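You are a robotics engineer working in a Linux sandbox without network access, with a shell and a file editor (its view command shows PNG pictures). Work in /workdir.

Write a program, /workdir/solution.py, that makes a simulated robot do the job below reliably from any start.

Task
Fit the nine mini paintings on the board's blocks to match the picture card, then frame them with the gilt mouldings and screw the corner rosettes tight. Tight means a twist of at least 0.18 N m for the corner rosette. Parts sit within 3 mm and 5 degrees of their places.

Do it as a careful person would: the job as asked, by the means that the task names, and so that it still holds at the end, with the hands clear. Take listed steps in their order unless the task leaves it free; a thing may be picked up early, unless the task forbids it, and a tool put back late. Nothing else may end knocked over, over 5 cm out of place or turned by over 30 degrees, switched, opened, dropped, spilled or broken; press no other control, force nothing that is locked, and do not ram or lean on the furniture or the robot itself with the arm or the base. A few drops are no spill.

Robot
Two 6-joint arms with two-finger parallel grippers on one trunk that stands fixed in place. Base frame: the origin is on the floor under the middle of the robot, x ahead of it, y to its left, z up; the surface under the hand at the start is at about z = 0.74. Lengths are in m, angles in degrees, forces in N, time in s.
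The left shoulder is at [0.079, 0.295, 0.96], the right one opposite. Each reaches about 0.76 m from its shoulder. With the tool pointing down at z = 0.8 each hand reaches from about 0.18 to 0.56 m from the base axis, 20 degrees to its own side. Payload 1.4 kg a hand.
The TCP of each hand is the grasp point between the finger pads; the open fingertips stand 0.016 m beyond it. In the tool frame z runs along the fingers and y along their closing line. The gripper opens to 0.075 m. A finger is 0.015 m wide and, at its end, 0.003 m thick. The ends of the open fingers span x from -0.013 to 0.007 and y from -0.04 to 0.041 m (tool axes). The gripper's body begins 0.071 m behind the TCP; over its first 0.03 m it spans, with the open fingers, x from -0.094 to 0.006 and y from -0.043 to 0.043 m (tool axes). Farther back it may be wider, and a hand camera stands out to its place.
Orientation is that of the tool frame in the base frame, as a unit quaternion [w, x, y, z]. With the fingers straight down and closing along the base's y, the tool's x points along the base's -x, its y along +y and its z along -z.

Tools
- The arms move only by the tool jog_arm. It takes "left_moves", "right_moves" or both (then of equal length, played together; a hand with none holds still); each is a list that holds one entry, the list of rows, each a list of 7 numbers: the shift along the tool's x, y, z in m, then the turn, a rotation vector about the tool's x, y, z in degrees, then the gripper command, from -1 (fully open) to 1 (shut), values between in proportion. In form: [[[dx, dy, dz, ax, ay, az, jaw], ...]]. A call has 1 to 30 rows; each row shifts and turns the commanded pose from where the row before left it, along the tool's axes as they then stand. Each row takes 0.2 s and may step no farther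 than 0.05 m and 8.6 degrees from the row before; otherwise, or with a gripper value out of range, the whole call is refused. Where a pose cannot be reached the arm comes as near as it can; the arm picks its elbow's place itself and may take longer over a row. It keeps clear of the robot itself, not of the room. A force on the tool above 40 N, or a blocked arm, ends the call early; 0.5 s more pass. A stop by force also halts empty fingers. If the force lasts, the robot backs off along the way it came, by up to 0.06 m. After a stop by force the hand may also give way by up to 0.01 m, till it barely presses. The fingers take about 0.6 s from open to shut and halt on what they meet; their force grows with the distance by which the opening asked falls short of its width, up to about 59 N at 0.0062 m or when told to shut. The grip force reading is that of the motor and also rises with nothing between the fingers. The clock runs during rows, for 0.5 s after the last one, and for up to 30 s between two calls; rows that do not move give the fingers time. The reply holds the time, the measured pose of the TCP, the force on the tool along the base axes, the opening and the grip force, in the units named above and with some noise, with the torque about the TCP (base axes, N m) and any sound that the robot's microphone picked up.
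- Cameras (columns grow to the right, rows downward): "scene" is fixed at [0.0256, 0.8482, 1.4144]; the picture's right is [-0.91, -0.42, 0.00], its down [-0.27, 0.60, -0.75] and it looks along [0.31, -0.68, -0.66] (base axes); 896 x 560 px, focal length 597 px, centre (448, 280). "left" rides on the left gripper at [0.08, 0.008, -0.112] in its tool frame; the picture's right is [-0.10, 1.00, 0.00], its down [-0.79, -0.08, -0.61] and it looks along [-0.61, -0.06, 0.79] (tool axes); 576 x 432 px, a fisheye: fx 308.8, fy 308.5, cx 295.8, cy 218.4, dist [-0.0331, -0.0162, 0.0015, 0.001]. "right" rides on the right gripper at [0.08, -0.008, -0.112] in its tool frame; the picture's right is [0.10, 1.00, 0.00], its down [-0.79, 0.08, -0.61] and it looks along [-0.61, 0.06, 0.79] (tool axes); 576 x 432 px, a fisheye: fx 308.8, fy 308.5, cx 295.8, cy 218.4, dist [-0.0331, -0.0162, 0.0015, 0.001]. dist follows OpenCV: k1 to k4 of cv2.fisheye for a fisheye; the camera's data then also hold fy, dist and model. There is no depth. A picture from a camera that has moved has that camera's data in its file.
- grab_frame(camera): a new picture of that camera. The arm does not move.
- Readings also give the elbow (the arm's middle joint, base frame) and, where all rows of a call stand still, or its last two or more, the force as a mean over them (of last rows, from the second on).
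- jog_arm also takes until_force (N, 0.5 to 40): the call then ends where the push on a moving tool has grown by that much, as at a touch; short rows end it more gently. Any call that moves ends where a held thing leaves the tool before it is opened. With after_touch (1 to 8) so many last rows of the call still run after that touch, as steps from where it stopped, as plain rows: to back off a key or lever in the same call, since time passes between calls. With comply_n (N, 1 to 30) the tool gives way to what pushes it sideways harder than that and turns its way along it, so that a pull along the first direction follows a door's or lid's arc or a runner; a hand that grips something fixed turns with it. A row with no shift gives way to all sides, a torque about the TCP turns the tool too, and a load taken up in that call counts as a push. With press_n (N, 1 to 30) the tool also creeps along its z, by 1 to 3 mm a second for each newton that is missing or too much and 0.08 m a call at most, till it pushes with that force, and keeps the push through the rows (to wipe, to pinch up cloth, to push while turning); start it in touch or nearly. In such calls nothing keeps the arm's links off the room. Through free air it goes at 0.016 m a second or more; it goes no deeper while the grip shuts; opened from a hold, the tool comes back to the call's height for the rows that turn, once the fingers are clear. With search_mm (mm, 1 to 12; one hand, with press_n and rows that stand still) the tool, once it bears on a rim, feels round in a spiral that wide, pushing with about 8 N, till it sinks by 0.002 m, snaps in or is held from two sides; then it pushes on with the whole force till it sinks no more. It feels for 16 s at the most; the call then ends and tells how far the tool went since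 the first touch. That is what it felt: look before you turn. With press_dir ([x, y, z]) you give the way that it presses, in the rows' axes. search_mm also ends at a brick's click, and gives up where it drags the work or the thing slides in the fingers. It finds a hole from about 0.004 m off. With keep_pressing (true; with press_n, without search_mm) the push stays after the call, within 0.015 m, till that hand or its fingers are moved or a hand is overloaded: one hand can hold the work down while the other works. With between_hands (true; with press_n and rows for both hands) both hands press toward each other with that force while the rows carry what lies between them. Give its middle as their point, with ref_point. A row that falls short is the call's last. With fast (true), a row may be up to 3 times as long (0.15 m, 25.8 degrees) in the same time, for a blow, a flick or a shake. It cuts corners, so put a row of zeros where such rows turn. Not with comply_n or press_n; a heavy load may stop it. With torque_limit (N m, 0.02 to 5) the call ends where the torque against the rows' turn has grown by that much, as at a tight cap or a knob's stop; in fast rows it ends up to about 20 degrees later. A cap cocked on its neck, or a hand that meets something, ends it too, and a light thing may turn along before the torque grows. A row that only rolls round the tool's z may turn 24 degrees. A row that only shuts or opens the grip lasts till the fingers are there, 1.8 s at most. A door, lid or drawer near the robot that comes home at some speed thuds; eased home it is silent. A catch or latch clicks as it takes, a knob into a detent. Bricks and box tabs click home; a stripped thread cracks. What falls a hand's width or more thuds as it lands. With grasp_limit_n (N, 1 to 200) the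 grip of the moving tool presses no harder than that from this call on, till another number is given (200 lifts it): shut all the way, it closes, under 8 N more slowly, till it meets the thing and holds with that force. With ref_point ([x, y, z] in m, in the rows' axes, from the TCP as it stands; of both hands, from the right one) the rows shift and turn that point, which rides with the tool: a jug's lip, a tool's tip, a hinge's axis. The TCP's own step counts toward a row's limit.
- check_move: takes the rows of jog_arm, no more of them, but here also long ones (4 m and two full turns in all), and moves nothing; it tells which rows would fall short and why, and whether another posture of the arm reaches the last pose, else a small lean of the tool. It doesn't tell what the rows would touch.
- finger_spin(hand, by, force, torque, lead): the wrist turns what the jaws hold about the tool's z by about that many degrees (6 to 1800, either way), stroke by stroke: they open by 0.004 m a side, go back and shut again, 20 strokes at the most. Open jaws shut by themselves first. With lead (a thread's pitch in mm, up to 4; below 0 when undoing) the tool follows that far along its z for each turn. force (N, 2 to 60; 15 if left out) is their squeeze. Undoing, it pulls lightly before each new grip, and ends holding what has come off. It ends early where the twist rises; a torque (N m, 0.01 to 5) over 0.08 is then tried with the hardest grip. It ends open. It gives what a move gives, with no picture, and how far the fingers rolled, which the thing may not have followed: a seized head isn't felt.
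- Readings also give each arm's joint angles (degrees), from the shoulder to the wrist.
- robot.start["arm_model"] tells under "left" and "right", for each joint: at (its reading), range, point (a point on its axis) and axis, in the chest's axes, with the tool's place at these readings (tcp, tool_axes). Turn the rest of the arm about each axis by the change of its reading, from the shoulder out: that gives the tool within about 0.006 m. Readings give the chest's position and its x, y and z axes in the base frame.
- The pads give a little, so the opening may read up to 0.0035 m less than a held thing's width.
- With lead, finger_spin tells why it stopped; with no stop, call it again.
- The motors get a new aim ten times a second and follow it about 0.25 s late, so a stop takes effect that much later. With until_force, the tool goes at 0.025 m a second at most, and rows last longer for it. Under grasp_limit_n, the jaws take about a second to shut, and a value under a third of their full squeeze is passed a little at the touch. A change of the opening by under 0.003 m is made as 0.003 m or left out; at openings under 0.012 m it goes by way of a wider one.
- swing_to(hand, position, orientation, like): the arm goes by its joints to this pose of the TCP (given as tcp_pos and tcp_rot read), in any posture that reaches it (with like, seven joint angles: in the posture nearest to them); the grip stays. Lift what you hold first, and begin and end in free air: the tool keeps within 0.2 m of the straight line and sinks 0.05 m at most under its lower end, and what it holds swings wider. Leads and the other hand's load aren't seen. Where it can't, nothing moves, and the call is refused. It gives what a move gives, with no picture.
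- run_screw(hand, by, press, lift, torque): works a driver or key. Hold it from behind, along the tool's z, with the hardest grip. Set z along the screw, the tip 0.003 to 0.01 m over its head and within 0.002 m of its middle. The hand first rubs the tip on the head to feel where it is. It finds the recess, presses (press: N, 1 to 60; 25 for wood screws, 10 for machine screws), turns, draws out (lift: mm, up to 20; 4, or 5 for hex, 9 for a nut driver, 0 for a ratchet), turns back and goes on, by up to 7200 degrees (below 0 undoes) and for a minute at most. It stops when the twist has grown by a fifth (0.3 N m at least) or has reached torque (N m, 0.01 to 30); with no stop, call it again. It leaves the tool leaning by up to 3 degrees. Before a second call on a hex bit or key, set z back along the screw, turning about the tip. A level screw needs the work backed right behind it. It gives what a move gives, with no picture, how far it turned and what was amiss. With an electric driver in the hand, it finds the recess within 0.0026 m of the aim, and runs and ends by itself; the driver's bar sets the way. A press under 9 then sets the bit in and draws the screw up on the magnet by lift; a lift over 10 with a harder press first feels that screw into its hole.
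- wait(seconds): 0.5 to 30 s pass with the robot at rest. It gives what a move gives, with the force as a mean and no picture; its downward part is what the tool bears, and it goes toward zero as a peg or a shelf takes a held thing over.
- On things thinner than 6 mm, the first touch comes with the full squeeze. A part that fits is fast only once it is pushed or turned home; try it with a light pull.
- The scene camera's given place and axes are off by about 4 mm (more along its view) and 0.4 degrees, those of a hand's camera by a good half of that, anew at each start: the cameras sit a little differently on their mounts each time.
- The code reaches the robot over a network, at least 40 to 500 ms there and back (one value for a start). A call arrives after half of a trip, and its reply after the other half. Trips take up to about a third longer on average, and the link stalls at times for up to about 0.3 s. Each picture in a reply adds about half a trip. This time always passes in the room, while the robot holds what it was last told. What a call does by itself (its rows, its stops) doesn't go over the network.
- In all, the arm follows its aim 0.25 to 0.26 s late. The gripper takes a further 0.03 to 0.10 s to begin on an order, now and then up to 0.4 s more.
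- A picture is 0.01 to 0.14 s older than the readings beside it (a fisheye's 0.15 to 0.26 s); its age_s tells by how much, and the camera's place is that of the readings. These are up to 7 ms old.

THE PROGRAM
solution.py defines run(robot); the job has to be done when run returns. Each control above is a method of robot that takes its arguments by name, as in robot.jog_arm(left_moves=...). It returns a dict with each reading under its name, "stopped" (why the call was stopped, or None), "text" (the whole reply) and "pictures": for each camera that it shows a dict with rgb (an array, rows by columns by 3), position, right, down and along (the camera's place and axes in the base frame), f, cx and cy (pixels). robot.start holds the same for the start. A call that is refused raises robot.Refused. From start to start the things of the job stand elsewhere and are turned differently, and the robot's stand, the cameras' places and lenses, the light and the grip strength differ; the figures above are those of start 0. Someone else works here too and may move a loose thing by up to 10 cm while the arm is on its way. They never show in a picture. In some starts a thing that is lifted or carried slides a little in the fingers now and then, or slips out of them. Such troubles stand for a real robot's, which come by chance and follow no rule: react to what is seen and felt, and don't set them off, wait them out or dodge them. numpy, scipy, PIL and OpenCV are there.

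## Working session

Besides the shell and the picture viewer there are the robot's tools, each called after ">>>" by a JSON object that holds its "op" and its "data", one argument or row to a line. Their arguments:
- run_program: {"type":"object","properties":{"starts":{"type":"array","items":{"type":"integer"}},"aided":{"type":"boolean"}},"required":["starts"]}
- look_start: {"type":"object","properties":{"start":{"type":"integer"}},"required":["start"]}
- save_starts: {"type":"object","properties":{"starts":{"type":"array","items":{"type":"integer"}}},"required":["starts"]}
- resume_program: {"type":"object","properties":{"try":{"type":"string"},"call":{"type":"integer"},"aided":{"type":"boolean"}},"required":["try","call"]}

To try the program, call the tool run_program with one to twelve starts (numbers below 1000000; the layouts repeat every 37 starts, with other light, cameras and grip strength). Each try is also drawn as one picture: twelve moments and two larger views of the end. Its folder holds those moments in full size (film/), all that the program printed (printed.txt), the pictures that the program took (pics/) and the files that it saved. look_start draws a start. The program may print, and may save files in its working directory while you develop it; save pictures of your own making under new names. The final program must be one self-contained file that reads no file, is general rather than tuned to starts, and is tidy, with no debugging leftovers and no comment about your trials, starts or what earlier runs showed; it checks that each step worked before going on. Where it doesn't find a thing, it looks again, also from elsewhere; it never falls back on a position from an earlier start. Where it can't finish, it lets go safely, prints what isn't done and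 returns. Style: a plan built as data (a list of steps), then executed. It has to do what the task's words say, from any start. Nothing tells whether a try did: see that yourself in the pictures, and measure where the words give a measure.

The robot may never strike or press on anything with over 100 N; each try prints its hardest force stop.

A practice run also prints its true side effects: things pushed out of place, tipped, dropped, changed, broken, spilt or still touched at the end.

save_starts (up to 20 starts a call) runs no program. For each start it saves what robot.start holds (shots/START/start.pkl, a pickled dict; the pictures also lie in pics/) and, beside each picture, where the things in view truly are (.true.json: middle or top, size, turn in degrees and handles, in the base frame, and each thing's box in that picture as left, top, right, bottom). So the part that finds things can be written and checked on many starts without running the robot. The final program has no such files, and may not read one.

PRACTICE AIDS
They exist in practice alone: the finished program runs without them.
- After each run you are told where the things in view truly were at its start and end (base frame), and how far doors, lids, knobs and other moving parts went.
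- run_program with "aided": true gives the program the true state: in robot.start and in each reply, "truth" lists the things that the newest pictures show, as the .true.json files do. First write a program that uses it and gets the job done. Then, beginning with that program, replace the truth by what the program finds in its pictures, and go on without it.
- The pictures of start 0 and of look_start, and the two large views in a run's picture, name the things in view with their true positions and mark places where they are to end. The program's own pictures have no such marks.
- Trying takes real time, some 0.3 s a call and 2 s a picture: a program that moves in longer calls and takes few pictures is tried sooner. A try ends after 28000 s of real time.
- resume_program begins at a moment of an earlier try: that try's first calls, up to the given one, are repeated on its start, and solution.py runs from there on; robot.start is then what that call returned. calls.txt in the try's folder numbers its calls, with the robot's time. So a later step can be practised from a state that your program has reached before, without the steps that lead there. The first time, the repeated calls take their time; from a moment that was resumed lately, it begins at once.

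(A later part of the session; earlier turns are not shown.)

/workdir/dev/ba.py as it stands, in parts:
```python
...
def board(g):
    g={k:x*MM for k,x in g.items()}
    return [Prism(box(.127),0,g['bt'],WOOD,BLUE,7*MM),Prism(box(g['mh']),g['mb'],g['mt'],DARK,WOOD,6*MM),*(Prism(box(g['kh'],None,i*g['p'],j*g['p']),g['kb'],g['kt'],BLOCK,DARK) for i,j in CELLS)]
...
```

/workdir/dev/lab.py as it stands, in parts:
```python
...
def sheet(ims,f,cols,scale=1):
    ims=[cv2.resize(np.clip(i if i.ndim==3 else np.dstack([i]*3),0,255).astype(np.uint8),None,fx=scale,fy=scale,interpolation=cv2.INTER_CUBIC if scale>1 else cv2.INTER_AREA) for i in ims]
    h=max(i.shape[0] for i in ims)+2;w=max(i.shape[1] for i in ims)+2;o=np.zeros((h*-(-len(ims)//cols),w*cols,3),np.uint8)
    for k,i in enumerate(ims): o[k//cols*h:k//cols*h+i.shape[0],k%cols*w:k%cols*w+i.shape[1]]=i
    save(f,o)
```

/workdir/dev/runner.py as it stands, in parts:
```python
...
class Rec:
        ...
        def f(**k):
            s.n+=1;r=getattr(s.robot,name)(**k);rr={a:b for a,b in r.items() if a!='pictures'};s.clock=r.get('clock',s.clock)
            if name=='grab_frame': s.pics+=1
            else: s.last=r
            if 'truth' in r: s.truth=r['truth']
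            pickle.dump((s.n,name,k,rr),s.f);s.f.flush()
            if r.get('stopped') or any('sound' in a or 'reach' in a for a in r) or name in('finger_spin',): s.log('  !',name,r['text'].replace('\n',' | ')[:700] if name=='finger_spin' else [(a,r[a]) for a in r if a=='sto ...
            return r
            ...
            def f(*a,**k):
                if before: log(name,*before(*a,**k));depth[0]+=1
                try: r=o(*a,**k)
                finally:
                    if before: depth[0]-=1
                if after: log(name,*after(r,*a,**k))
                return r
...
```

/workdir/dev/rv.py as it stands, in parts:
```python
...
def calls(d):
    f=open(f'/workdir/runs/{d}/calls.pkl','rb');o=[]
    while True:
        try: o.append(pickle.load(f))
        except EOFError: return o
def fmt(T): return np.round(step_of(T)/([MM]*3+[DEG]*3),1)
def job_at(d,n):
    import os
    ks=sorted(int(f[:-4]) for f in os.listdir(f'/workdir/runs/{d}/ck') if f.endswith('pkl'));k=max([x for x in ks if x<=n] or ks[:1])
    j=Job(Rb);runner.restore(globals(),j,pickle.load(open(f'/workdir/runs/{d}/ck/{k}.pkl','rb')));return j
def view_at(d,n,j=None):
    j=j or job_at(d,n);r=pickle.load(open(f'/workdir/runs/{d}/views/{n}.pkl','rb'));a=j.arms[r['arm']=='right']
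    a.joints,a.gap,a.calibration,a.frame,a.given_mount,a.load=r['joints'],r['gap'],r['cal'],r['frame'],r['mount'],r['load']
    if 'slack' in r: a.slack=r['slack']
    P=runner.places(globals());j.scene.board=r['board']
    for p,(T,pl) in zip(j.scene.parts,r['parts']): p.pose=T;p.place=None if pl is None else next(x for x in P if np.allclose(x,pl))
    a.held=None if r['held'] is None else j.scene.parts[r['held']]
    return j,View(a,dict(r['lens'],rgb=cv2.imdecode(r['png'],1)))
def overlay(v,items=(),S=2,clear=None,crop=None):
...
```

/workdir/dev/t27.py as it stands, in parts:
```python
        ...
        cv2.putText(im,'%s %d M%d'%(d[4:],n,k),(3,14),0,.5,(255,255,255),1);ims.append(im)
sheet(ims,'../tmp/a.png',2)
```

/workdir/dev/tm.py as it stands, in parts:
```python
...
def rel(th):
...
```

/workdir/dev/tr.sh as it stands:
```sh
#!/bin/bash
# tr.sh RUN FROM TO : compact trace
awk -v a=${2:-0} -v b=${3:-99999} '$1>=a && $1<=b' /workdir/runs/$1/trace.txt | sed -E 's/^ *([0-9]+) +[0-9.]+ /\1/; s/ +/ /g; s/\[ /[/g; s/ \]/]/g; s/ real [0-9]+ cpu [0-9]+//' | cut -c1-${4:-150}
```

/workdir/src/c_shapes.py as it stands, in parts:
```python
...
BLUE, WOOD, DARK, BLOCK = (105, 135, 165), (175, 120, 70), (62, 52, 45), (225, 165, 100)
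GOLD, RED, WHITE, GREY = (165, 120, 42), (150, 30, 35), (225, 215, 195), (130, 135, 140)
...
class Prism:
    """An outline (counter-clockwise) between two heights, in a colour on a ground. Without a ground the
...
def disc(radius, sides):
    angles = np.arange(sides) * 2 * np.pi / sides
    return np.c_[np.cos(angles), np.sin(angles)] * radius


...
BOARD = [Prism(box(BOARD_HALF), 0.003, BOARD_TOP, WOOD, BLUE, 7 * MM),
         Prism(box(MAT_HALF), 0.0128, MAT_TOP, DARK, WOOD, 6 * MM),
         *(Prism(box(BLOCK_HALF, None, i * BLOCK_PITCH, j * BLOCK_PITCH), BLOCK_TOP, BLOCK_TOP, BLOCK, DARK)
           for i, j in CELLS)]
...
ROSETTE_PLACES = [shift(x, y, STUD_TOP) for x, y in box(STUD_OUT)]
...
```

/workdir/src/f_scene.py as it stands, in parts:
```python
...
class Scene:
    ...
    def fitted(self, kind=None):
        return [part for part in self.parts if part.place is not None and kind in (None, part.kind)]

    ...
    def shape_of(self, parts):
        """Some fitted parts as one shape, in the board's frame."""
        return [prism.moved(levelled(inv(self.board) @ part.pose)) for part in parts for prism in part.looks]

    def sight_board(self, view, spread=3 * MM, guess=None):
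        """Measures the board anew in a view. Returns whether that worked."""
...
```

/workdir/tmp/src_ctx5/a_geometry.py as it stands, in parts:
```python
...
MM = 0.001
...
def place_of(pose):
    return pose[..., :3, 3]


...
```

View /workdir/tmp/a.png

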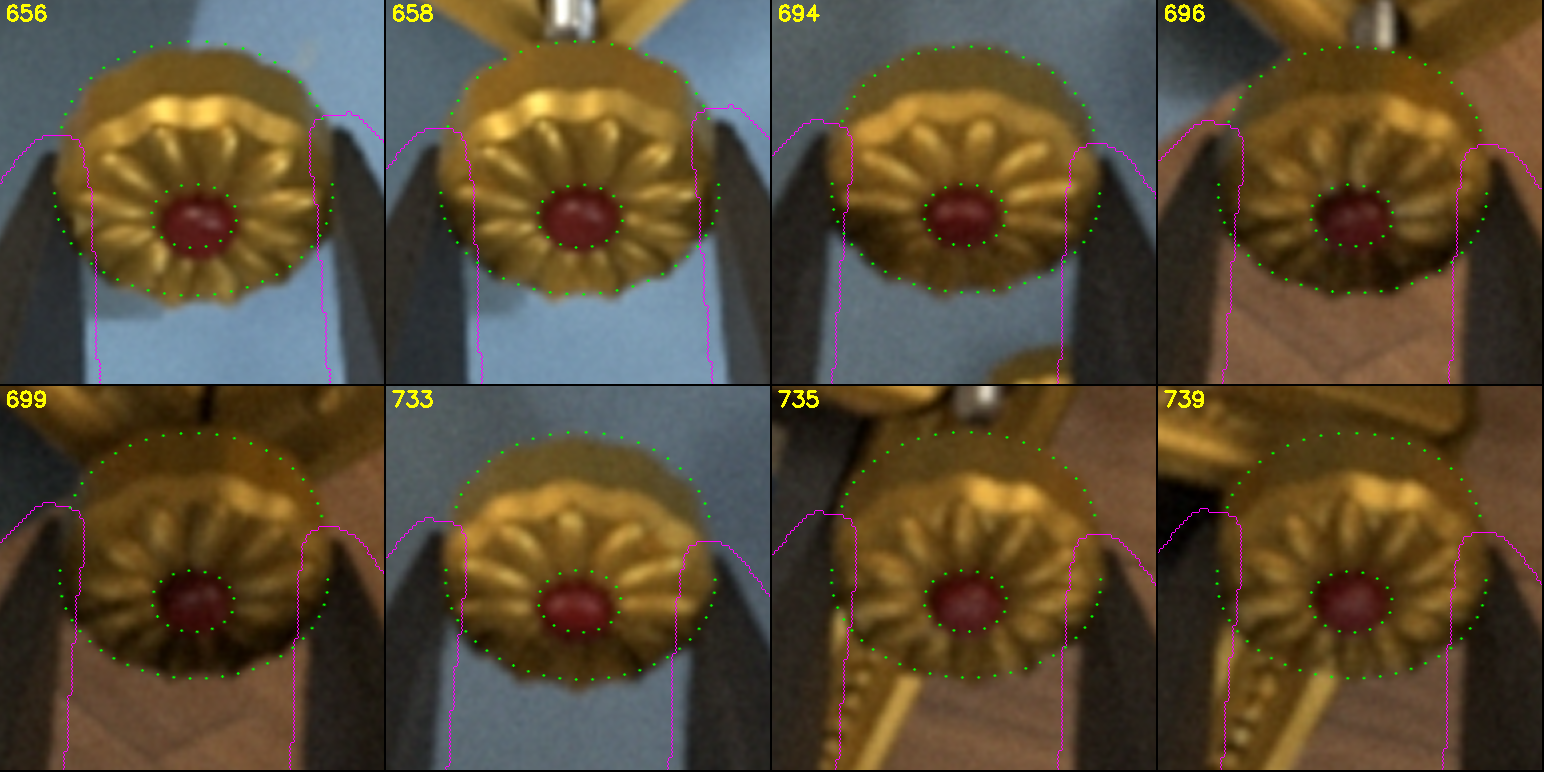

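```bash
cd /workdir/dev && python - <<'EOF'
from rv import *
import tm
d='026_start9';ims=[];C={n:r for n,_,_,r in calls(d)}
for n,k in ((658,0),(696,1),(735,2),(861,3),(718,1),(747,2)):
    j,v=view_at(d,n);S=j.scene;S.sight_board(v);st=[Prism(disc(.0027,12)+ROSETTE_PLACES[k][:2,3],z,z,GOLD,BLUE) for z in (.0335,.025)]
    b,o=tm.rel(C[n]['truth']);print(n,fmt(S.board),b['centre'],b['yaw'],o)
    im=overlay(v,[(BOARD+S.shape_of(S.fitted()),S.board),(st[:1],S.board),(st[1:],S.board)],3,crop=(place_of(S.board@ROSETTE_PLACES[k]),85));cv2.putText(im,str(n),(5,20),0,.7,(255,255,0),2);ims.append(im)
sheet(ims,'../tmp/a.png',3)
EOF
```

```text
658 [396.4 -21.  739.3  -0.2  -1.2   1.1] [0.407, -0.02, 0.757] -89.0 {'M2': (0, 1, 0, 0), 'M3': (-1, 0, 0, 2), 'M1': (0, -1, 0, 0), 'M0': (1, 0, 0, 0)}
696 [393.7 -18.6 739.7   0.1   0.7   1.9] [0.406, -0.021, 0.757] -89.0 {'M2': (-1, 1, 0, 0), 'M3': (-1, 2, 0, 0), 'M1': (0, 0, 0, 0), 'M0': (0, 1, 0, 0), 'R1': (5, -1, 62, 10, 1)}
735 [392.9 -20.6 739.5   0.2   0.1   1.3] [0.406, -0.021, 0.757] -89.0 {'M2': (0, 1, 0, 0), 'M3': (-1, 2, 0, 0), 'M1': (-1, 0, 0, 0), 'M0': (0, 0, 0, 0), 'R1': (0, 0, 38, -171, 0), 'R2': (1, -1, 65, 113, 1)}
861 [394.3 -22.8 740.7   0.    0.3   1.8] [0.405, -0.023, 0.757] -89.0 {'M2': (1, 3, 1, 0), 'M3': (-1, 3, 1, 0), 'M1': (-1, 1, 0, 0), 'M0': (-1, 1, 0, 0), 'R1': (0, 0, 38, -171, 0), 'R3': (-2, -3, 64, 121, 0)}
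718 [392.6 -20.1 739.8   0.4  -0.1   1.4] [0.406, -0.021, 0.757] -89.0 {'M2': (0, 1, 0, 0), 'M3': (-1, 2, 0, 0), 'M1': (-1, 0, 0, 0), 'M0': (0, 0, 0, 0), 'R1': (0, 0, 38, -171, 0)}
747 [394.9 -22.7 738.9   0.2  -0.1   1.1] [0.406, -0.022, 0.757] -89.0 {'M2': (1, 1, -1, 0), 'M3': (-1, 2, 0, 0), 'M1': (-2, 0, 0, 0), 'M0': (0, -1, 0, 0), 'R1': (-1, 0, 38, -171, 0), 'R2': (0, 0, 38, 119, 0)}
```

View /workdir/tmp/a.png

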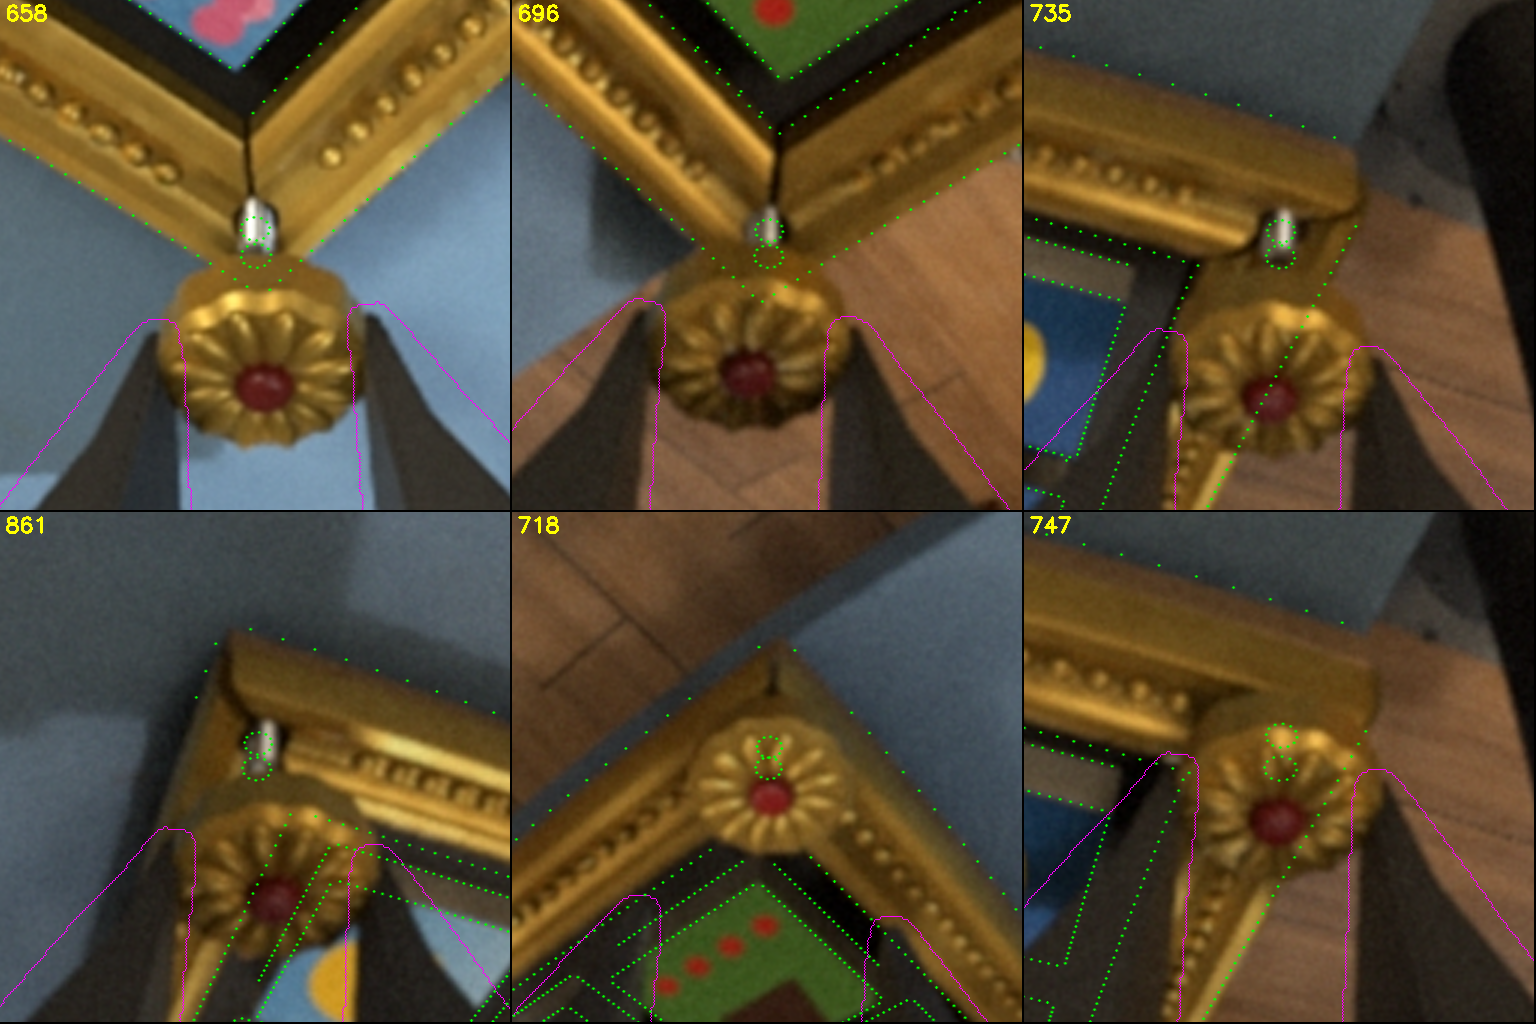

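```bash
cd /workdir && dev/tr.sh 026_start9 925 1100 140 | grep -v "grasp\|see_load"| head -40; cd dev; python tm.py 026_start9 890 | head -12; python - <<'EOF'
from rv import *
import os
d='026_start9';ns=sorted(int(f[:-4]) for f in os.listdir(f'../runs/{d}/views'));print([n for n in ns if 940<n<1030])
EOF
```

```text
930 see_work [-1.9 4.3 1.3 0.1 0.8 106.1] B [397.4 -25.6 2.] n439 s0.70 F [0.6 0.3 0.1] L [-0.9 -1.7] p8.7 s1.00
930 steer
932 see_work [-1. 4.6 0.5 -0.1 -0.3 105.6] B [398.1 -25.9 1.8] n443 s0.69 F [-0.3 1.2 0.4] L [-0.9 -1.7] p8.6 s1.00
934 see_work [-1.8 2.9 -2.1 0.3 -0.4 105.5] B [398.9 -27.2 1.8] n426 s0.69 F [0.6 2.3 2.7] L [-1. -1.7] p8.5 s1.00
942 see_work [4.9 3.5 6.8 -0.4 -0.7 105.2] B [397. -29.7 1.5] n502 s0.71 F [0.7 0.5 -0.3] L [-1.3 -1.7] p8.4 s1.00
947 see_work [-2.3 -1.7 3.8 -0. 0. 104.8] B [398. -29.5 1.7] n444 s0.71 F [0.7 0. -1.7] L [-1.2 -1.5] p8.4 s1.00
952 see_work [-1.1 -0.5 2.6 0.2 0.3 105.] B [398. -29.3 1.7] n443 s0.71 F [1.7 0.7 0.3] L [-1.2 -1.5] p8.3 s1.00
952 steer
954 see_work [0.3 -1. 0. -0.1 -0.1 104.9] B [396.8 -28.5 1.8] n428 s0.69 F [-1.1 -1. 1.8] L [-1.4 -1.5] p8.3 s0.97
956 see_work [0.3 -0.9 -0. -0.2 -0. 104.9] B [396.9 -28.1 1.8] n430 s0.70 F [1.7 -0.7 3.5] L [-1.4 -1.4] p8.2 s0.97
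958 see_work [0.2 -0.9 0.1 -0.3 -0. 104.8] B [397. -27.9 1.8] n429 s0.70 F [-0.1 -0.2 2.8] L [-1.4 -1.4] p8.1 s1.00
960 see_work [0.3 -0.7 0.3 -1. 0.2 104.6] B [396.1 -27.4 1.9] n436 s0.70 F [1.9 0.3 3.1] L [-1.3 -1.3] p8.1 s1.00
962 see_work [-1.7 -0.2 1.3 -0.6 -0.1 104.1] B [395.9 -27.1 2.5] n408 s0.66 F [0.8 0. -0.3] L [-0.2 -1.] p8.1 s1.00
964 see_work [-2. -0.9 0.1 -0.7 0.4 104.3] B [395.8 -27.1 2.7] n397 s0.66 F [-4.4 -2.2 0.8] L [-0.6 -1.] p8.0 s1.00
965 SETBACK Setback("the rosette's thread does not catch")
965 ===== recover
973 lay_down (0.519 -0.196 0.740 h97 t0)
977 lower [0.4 -1.5 3.6 -0.6 -0.1 -0.1] True
981 ===== start rosette 3
981 take right rosette 16 from (0.521 -0.196 0.744 h66 t10) to (0.287 -0.147 0.777 h108 t10) final e0.0
983 sight rosette OK [1.2 0. -2.5 -0. 0.1 0.] n55 s0.86
986 sight rosette OK [0.4 0.6 0.9 0.2 0.1 0.] n55 s0.86
988 lower [2.1 -0.5 10.7 -0.2 -0.2 -0.2] False
988 SETBACK Setback('the fingers met something')
988 ===== recover
994 ===== start rosette 4
994 take right rosette 16 from (0.521 -0.194 0.743 h66 t10) to (0.516 -0.136 0.774 h93 t10) final e0.0
996 sight rosette OK [-0.3 -0.9 -1. -0. 0.1 0.] n56 s0.88
1001 sight rosette OK [-0.5 0. 0.8 -0.1 0.2 -0.] n56 s0.88
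1006 lower [2.3 -0.1 10.7 -0.1 -0.1 0.] False
1006 SETBACK Setback('the fingers met something')
1006 ===== recover
1012 ===== start rosette 3
1012 take right rosette 16 from (0.522 -0.195 0.742 h6 t10) to (0.287 -0.147 0.777 h108 t10) final e0.1
1014 sight rosette OK [1.1 -0.4 -1.2 0. 0.1 -0.] n61 s0.95
1018 sight rosette OK [-0.6 -0.2 0.6 -0.1 0.2 -0.] n62 s0.97
1020 lower [4.5 0.1 12.6 0.2 -0.7 -0.] False
1020 SETBACK Setback('the fingers met something')
1020 ===== recover
1026 ===== start rosette 4
890 [0.406, -0.023] -89.0 {'M2': (0, 4, 2, 0), 'M3': (-3, 2, 2, 0), 'M1': (-2, 0, 0, 0), 'M0': (-1, 1, 1, 0), 'R1': (-1, -1, 38, -170, 0), 'R3': (1, 1, 38, 122, 0)}
893 [0.408, -0.024] -88.0 {'M2': (2, 4, 1, 0), 'M3': (-1, 3, 1, 0)}
900 [0.408, -0.025] -88.0 {'R3': (2, 0, 42, 123, 1)}
902 [0.408, -0.025] -88.0 {'R3': (4, 0, 40, 123, 1)}
908 [0.408, -0.024] -88.0 {'M0': (-1, 3, 2, 0), 'R3': (-1, 0, 40, 123, 2)}
910 [0.408, -0.025] -88.0 {'M3': (1, 3, 1, 0), 'R1': (0, 1, 38, -170, 0), 'R3': (-1, 0, 38, 123, 0)}
919 [0.407, -0.025] -88.0 {'M1': (0, 1, 0, 0), 'R3': (3, -2, 46, 122, 1)}
924 [0.407, -0.025] -88.0 {'R3': (0, -2, 41, 123, 1)}
930 [0.407, -0.025] -88.0 {'M0': (4, 7, 2, 0), 'R3': (-1, 2, 41, 123, 2)}
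934 [0.407, -0.025] -88.0 {'M0': (2, 8, 3, 0), 'R3': (0, -1, 38, 121, 0)}
942 [0.407, -0.028] -89.0 {'R1': (-1, -1, 38, -171, 0), 'R3': (6, 1, 46, 121, 2)}
947 [0.407, -0.028] -89.0 {'R3': (0, -4, 44, 121, 1)}
[942, 947, 952, 954, 956, 958, 960, 962, 964, 973, 975, 983, 986, 996, 1001, 1014, 1018, 1028]
```

```bash
cd /workdir/dev && python rv.py 026_start9 924,930,964,986 2 1.2
```

```text
(no output)
```

View /workdir/tmp/a.png

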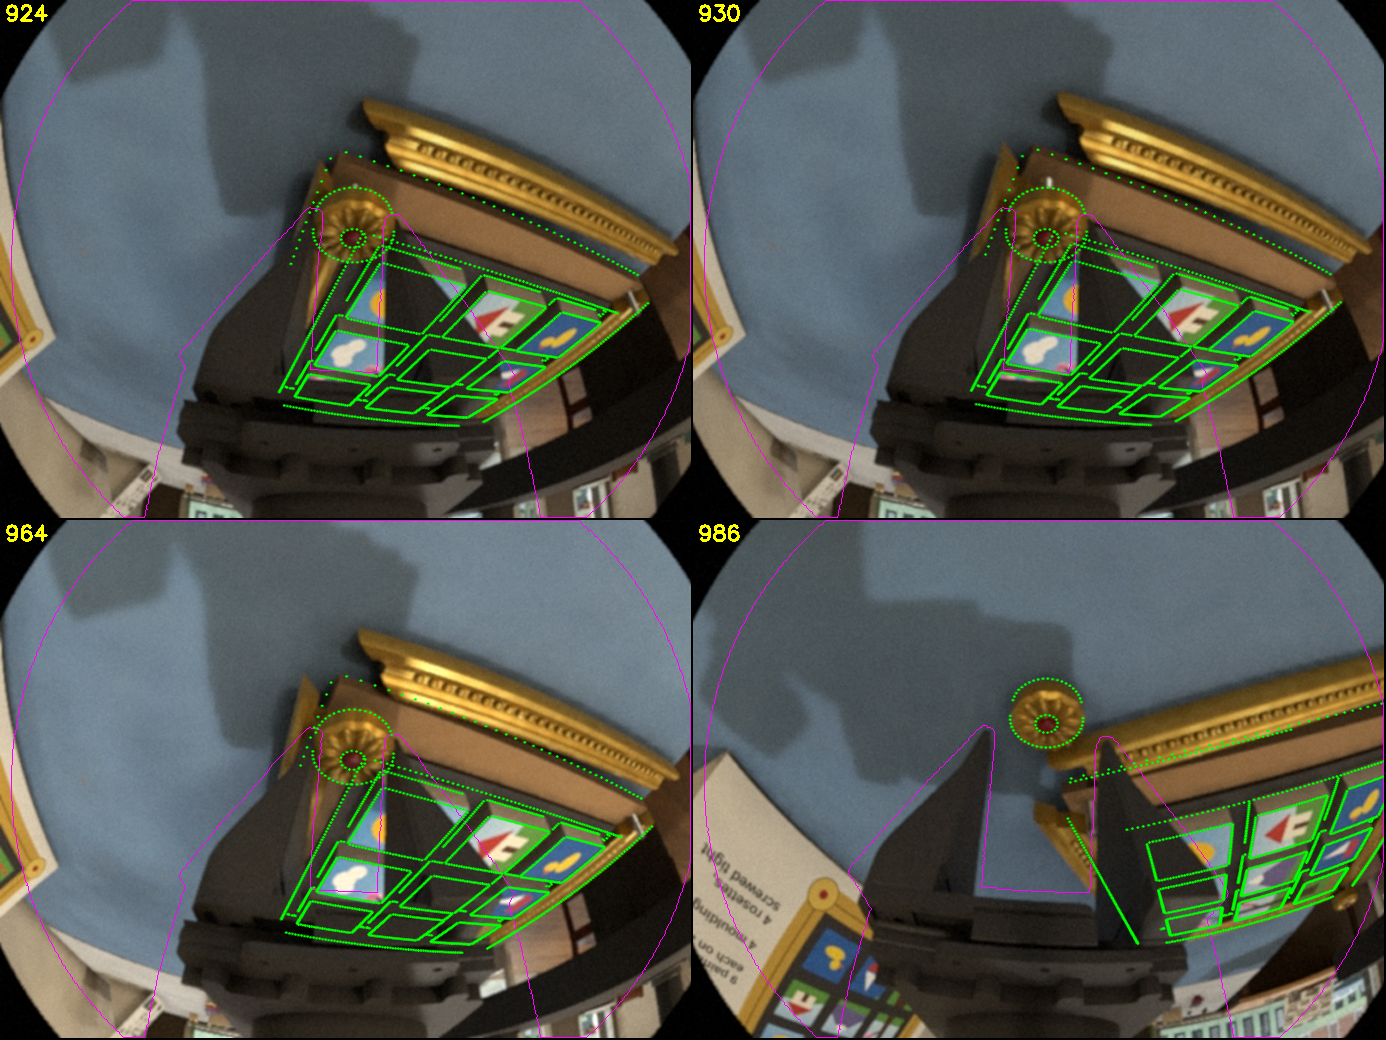

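```bash
cd /workdir/dev && python - <<'EOF'
from rv import *
d='026_start9';C=calls(d);j=job_at(d,625)
for lo,hi,s in ((675,679,'left'),(711,715,'right'),(908,918,'right'),(934,940,'right')):
  for n,name,k,r in C:
    if lo<=n<=hi and name!='grab_frame':
        rows=np.array(k[s+'_moves'][0]);print(n,len(rows),'cmd',(rows[:,:3].sum(0)/MM).round(1),rows[:,5].sum().round(),'pos',np.array(r[s+'_tcp_pos'])/MM,'F',r[s+'_wrist_force'],'T',r[s+'_ft_torque'][2],r[s+'_joint angles'][3],[r[a] for a in r if 'sound' in a])
EOF
```

```text
676 27 cmd [  6.8  -5.2 -10.4] 177.0 pos [519.5  82.5 795.1] F [1.5, -0.9, -0.3] T 0.06 62.2 []
677 4 cmd [-0.9  4.9 -9.6] -0.0 pos [518.4  82.9 796.2] F [-0.2, 1.1, -5.1] T 0.02 62.3 []
678 2 cmd [-0.1 -1.3  2.3] -0.0 pos [518.9  82.5 795.5] F [0.8, 0.1, -4.0] T 0.02 62.3 []
679 2 cmd [ 0. -0.  0.] -0.0 pos [518.1  82.6 796.8] F [-0.3, -0.4, -0.7] T 0.0 62.1 []
712 27 cmd [-3.3 -7.8 -7.9] 177.0 pos [291.   95.8 793.7] F [0.6, 0.4, 0.2] T 0.04 77.5 []
713 4 cmd [-1.5  5.5 -9.6] 0.0 pos [291.   94.9 794. ] F [-0.3, 0.5, -5.0] T 0.07 77.5 []
714 2 cmd [ 0.4 -0.8  3.2] -0.0 pos [291.5  95.1 793.8] F [-0.2, 0.0, -3.3] T 0.04 77.5 []
715 2 cmd [0. 0. 0.] 0.0 pos [291.6  95.3 794. ] F [-0.3, -0.3, 0.0] T 0.0 77.5 []
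909 5 cmd [10.2  4.2  2.4] 0.0 pos [ 524.2 -135.3  790. ] F [2.5, 1.2, 2.0] T -0.03 58.9 []
911 4 cmd [ 0.7 -3.9 -3.1] 0.0 pos [ 524.3 -135.4  790.1] F [-0.5, 1.3, 1.1] T 0.01 58.7 []
913 2 cmd [ -7.1  -7.8 -22.1] -1.0 pos [ 526.5 -133.6  801.1] F [2.1, 0.3, -0.4] T 0.0 58.5 []
914 2 cmd [ 4.2  4.8 13.4] 1.0 pos [ 525.9 -134.1  802.3] F [-0.8, -0.2, 0.5] T -0.02 54.9 []
915 2 cmd [2.7 0.5 5.1] -0.0 pos [ 523.7 -137.3  793.2] F [-1.3, 0.0, -0.5] T -0.02 54.9 []
916 2 cmd [ -1.8  -3.9 -11.3] -0.0 pos [ 525.6 -137.8  792.4] F [1.3, 0.8, -0.4] T -0.01 55.5 []
917 2 cmd [-4.5 -1.3 -3.6] -0.0 pos [ 526.5 -135.5  797.7] F [-0.4, 0.1, -0.9] T -0.01 54.3 []Traceback (most recent call last):
  File "<stdin>", line 6, in <module>
KeyError: 'right_moves'
```

```bash
cd /workdir/dev && ./tr.sh 026_start9 893 924 110; python - <<'EOF'
from rv import *
import tm,os
d='026_start9';C=calls(d);ims=[]
for n,name,k,r in C:
    if 890<=n<=924 and name=='grab_frame':
        print(n,tm.rel(r['truth'])[1].get('M2'),end=' ');j,v=view_at(d,n);im=v.lens['rgb'][30:280,170:560].copy();cv2.putText(im,str(n),(5,20),0,.7,(255,255,0),2);ims.append(im)
sheet(ims[:8],'../tmp/a.png',4)
EOF
```

```text
893 see_work [-2.2 0.4 -0.6 1.2 1.2 104.3] B [397.6 -24.6 3.] n463 s0.72 F [-5.5 -0.5 2.4] L [-0.7 -2.1] p9.2 
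900 see_work [0.5 -0.3 3. -0.5 -0.3 104.9] B [397.5 -24.5 2.9] n473 s0.73 F [2.1 0.5 -1.3] L [-0.9 -2.1] p9.2 
900 steer
902 see_work [2.5 0.3 1.3 -0.7 -0.9 104.9] B [396.8 -24.3 2.9] n478 s0.73 F [-0.8 0.4 0.] L [-0.9 -2.] p9.1 s1
904 see_work [2.6 0.3 1.3 -0.8 -1.2 105.] B [395.4 -23.1 3.1] n483 s0.74 F [0.5 0.4 3.6] L [-1. -1.9] p9.1 s1.
906 see_work [1.6 0.1 1.4 -1.4 -1.9 104.9] B [395.2 -22.9 3.2] n460 s0.72 F [1.4 0.7 1.5] L [-1.1 -1.9] p9.0 s
908 see_work [-1.8 1.7 0.5 -1.3 -0.6 105.4] B [396.4 -23.5 2.7] n409 s0.66 F [-0.2 -1.2 -1.] L [-0.6 -1.8] p9.
910 see_work [-1.5 1.1 -0.7 -1.2 -0.8 105.6] B [397.2 -25.3 2.5] n399 s0.66 F [2.5 1.2 2.] L [-0.9 -1.8] p8.9 
912 see_work [-1.4 1.4 -0.9 -1. -0.8 105.7] B [397.3 -25.5 2.4] n405 s0.67 F [-0.5 1.3 1.1] L [-0.9 -1.8] p8.8
919 see_work [0.7 -1.6 5.9 0.1 -0.3 104.6] B [396.6 -24.4 2.8] n431 s0.66 F [-0.3 -0.8 -1.3] L [-0.8 -1.7] p8.
924 see_work [-1.9 -1.5 1.7 0.1 0.2 104.8] B [396. -23.8 3.] n401 s0.65 F [1. 1. -0.7] L [-0.8 -1.7] p8.8 s1.0
890 (0, 4, 2, 0) 893 (2, 4, 1, 0) 900 (2, 3, 1, 0) 902 (2, 3, 1, 0) 904 (2, 3, 1, 0) 906 (2, 3, 1, 0) 908 None 910 None 912 None 919 None 924 None 
```

View /workdir/tmp/a.png

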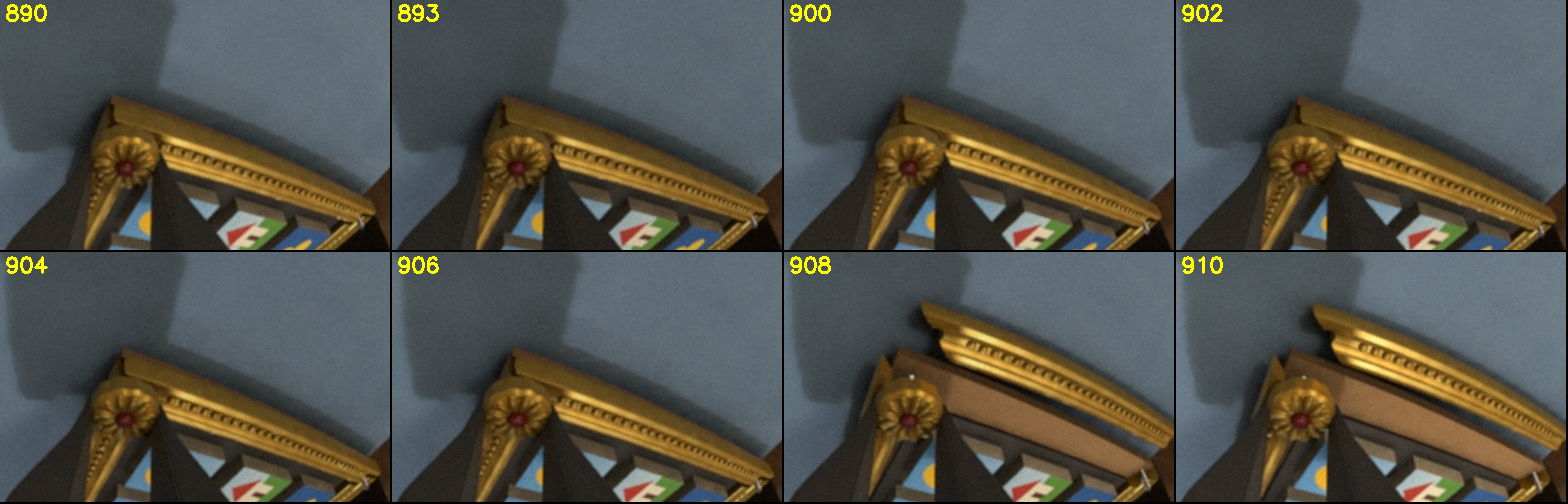

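```bash
cd /workdir; wc -l src/*.py
```

```text
  109 src/a_geometry.py
  194 src/b_arm.py
  147 src/c_shapes.py
  248 src/d_vision.py
   64 src/e_calibration.py
  304 src/f_scene.py
  150 src/g_room.py
  526 src/h_job.py
   79 src/i_plan.py
 1821 total
```

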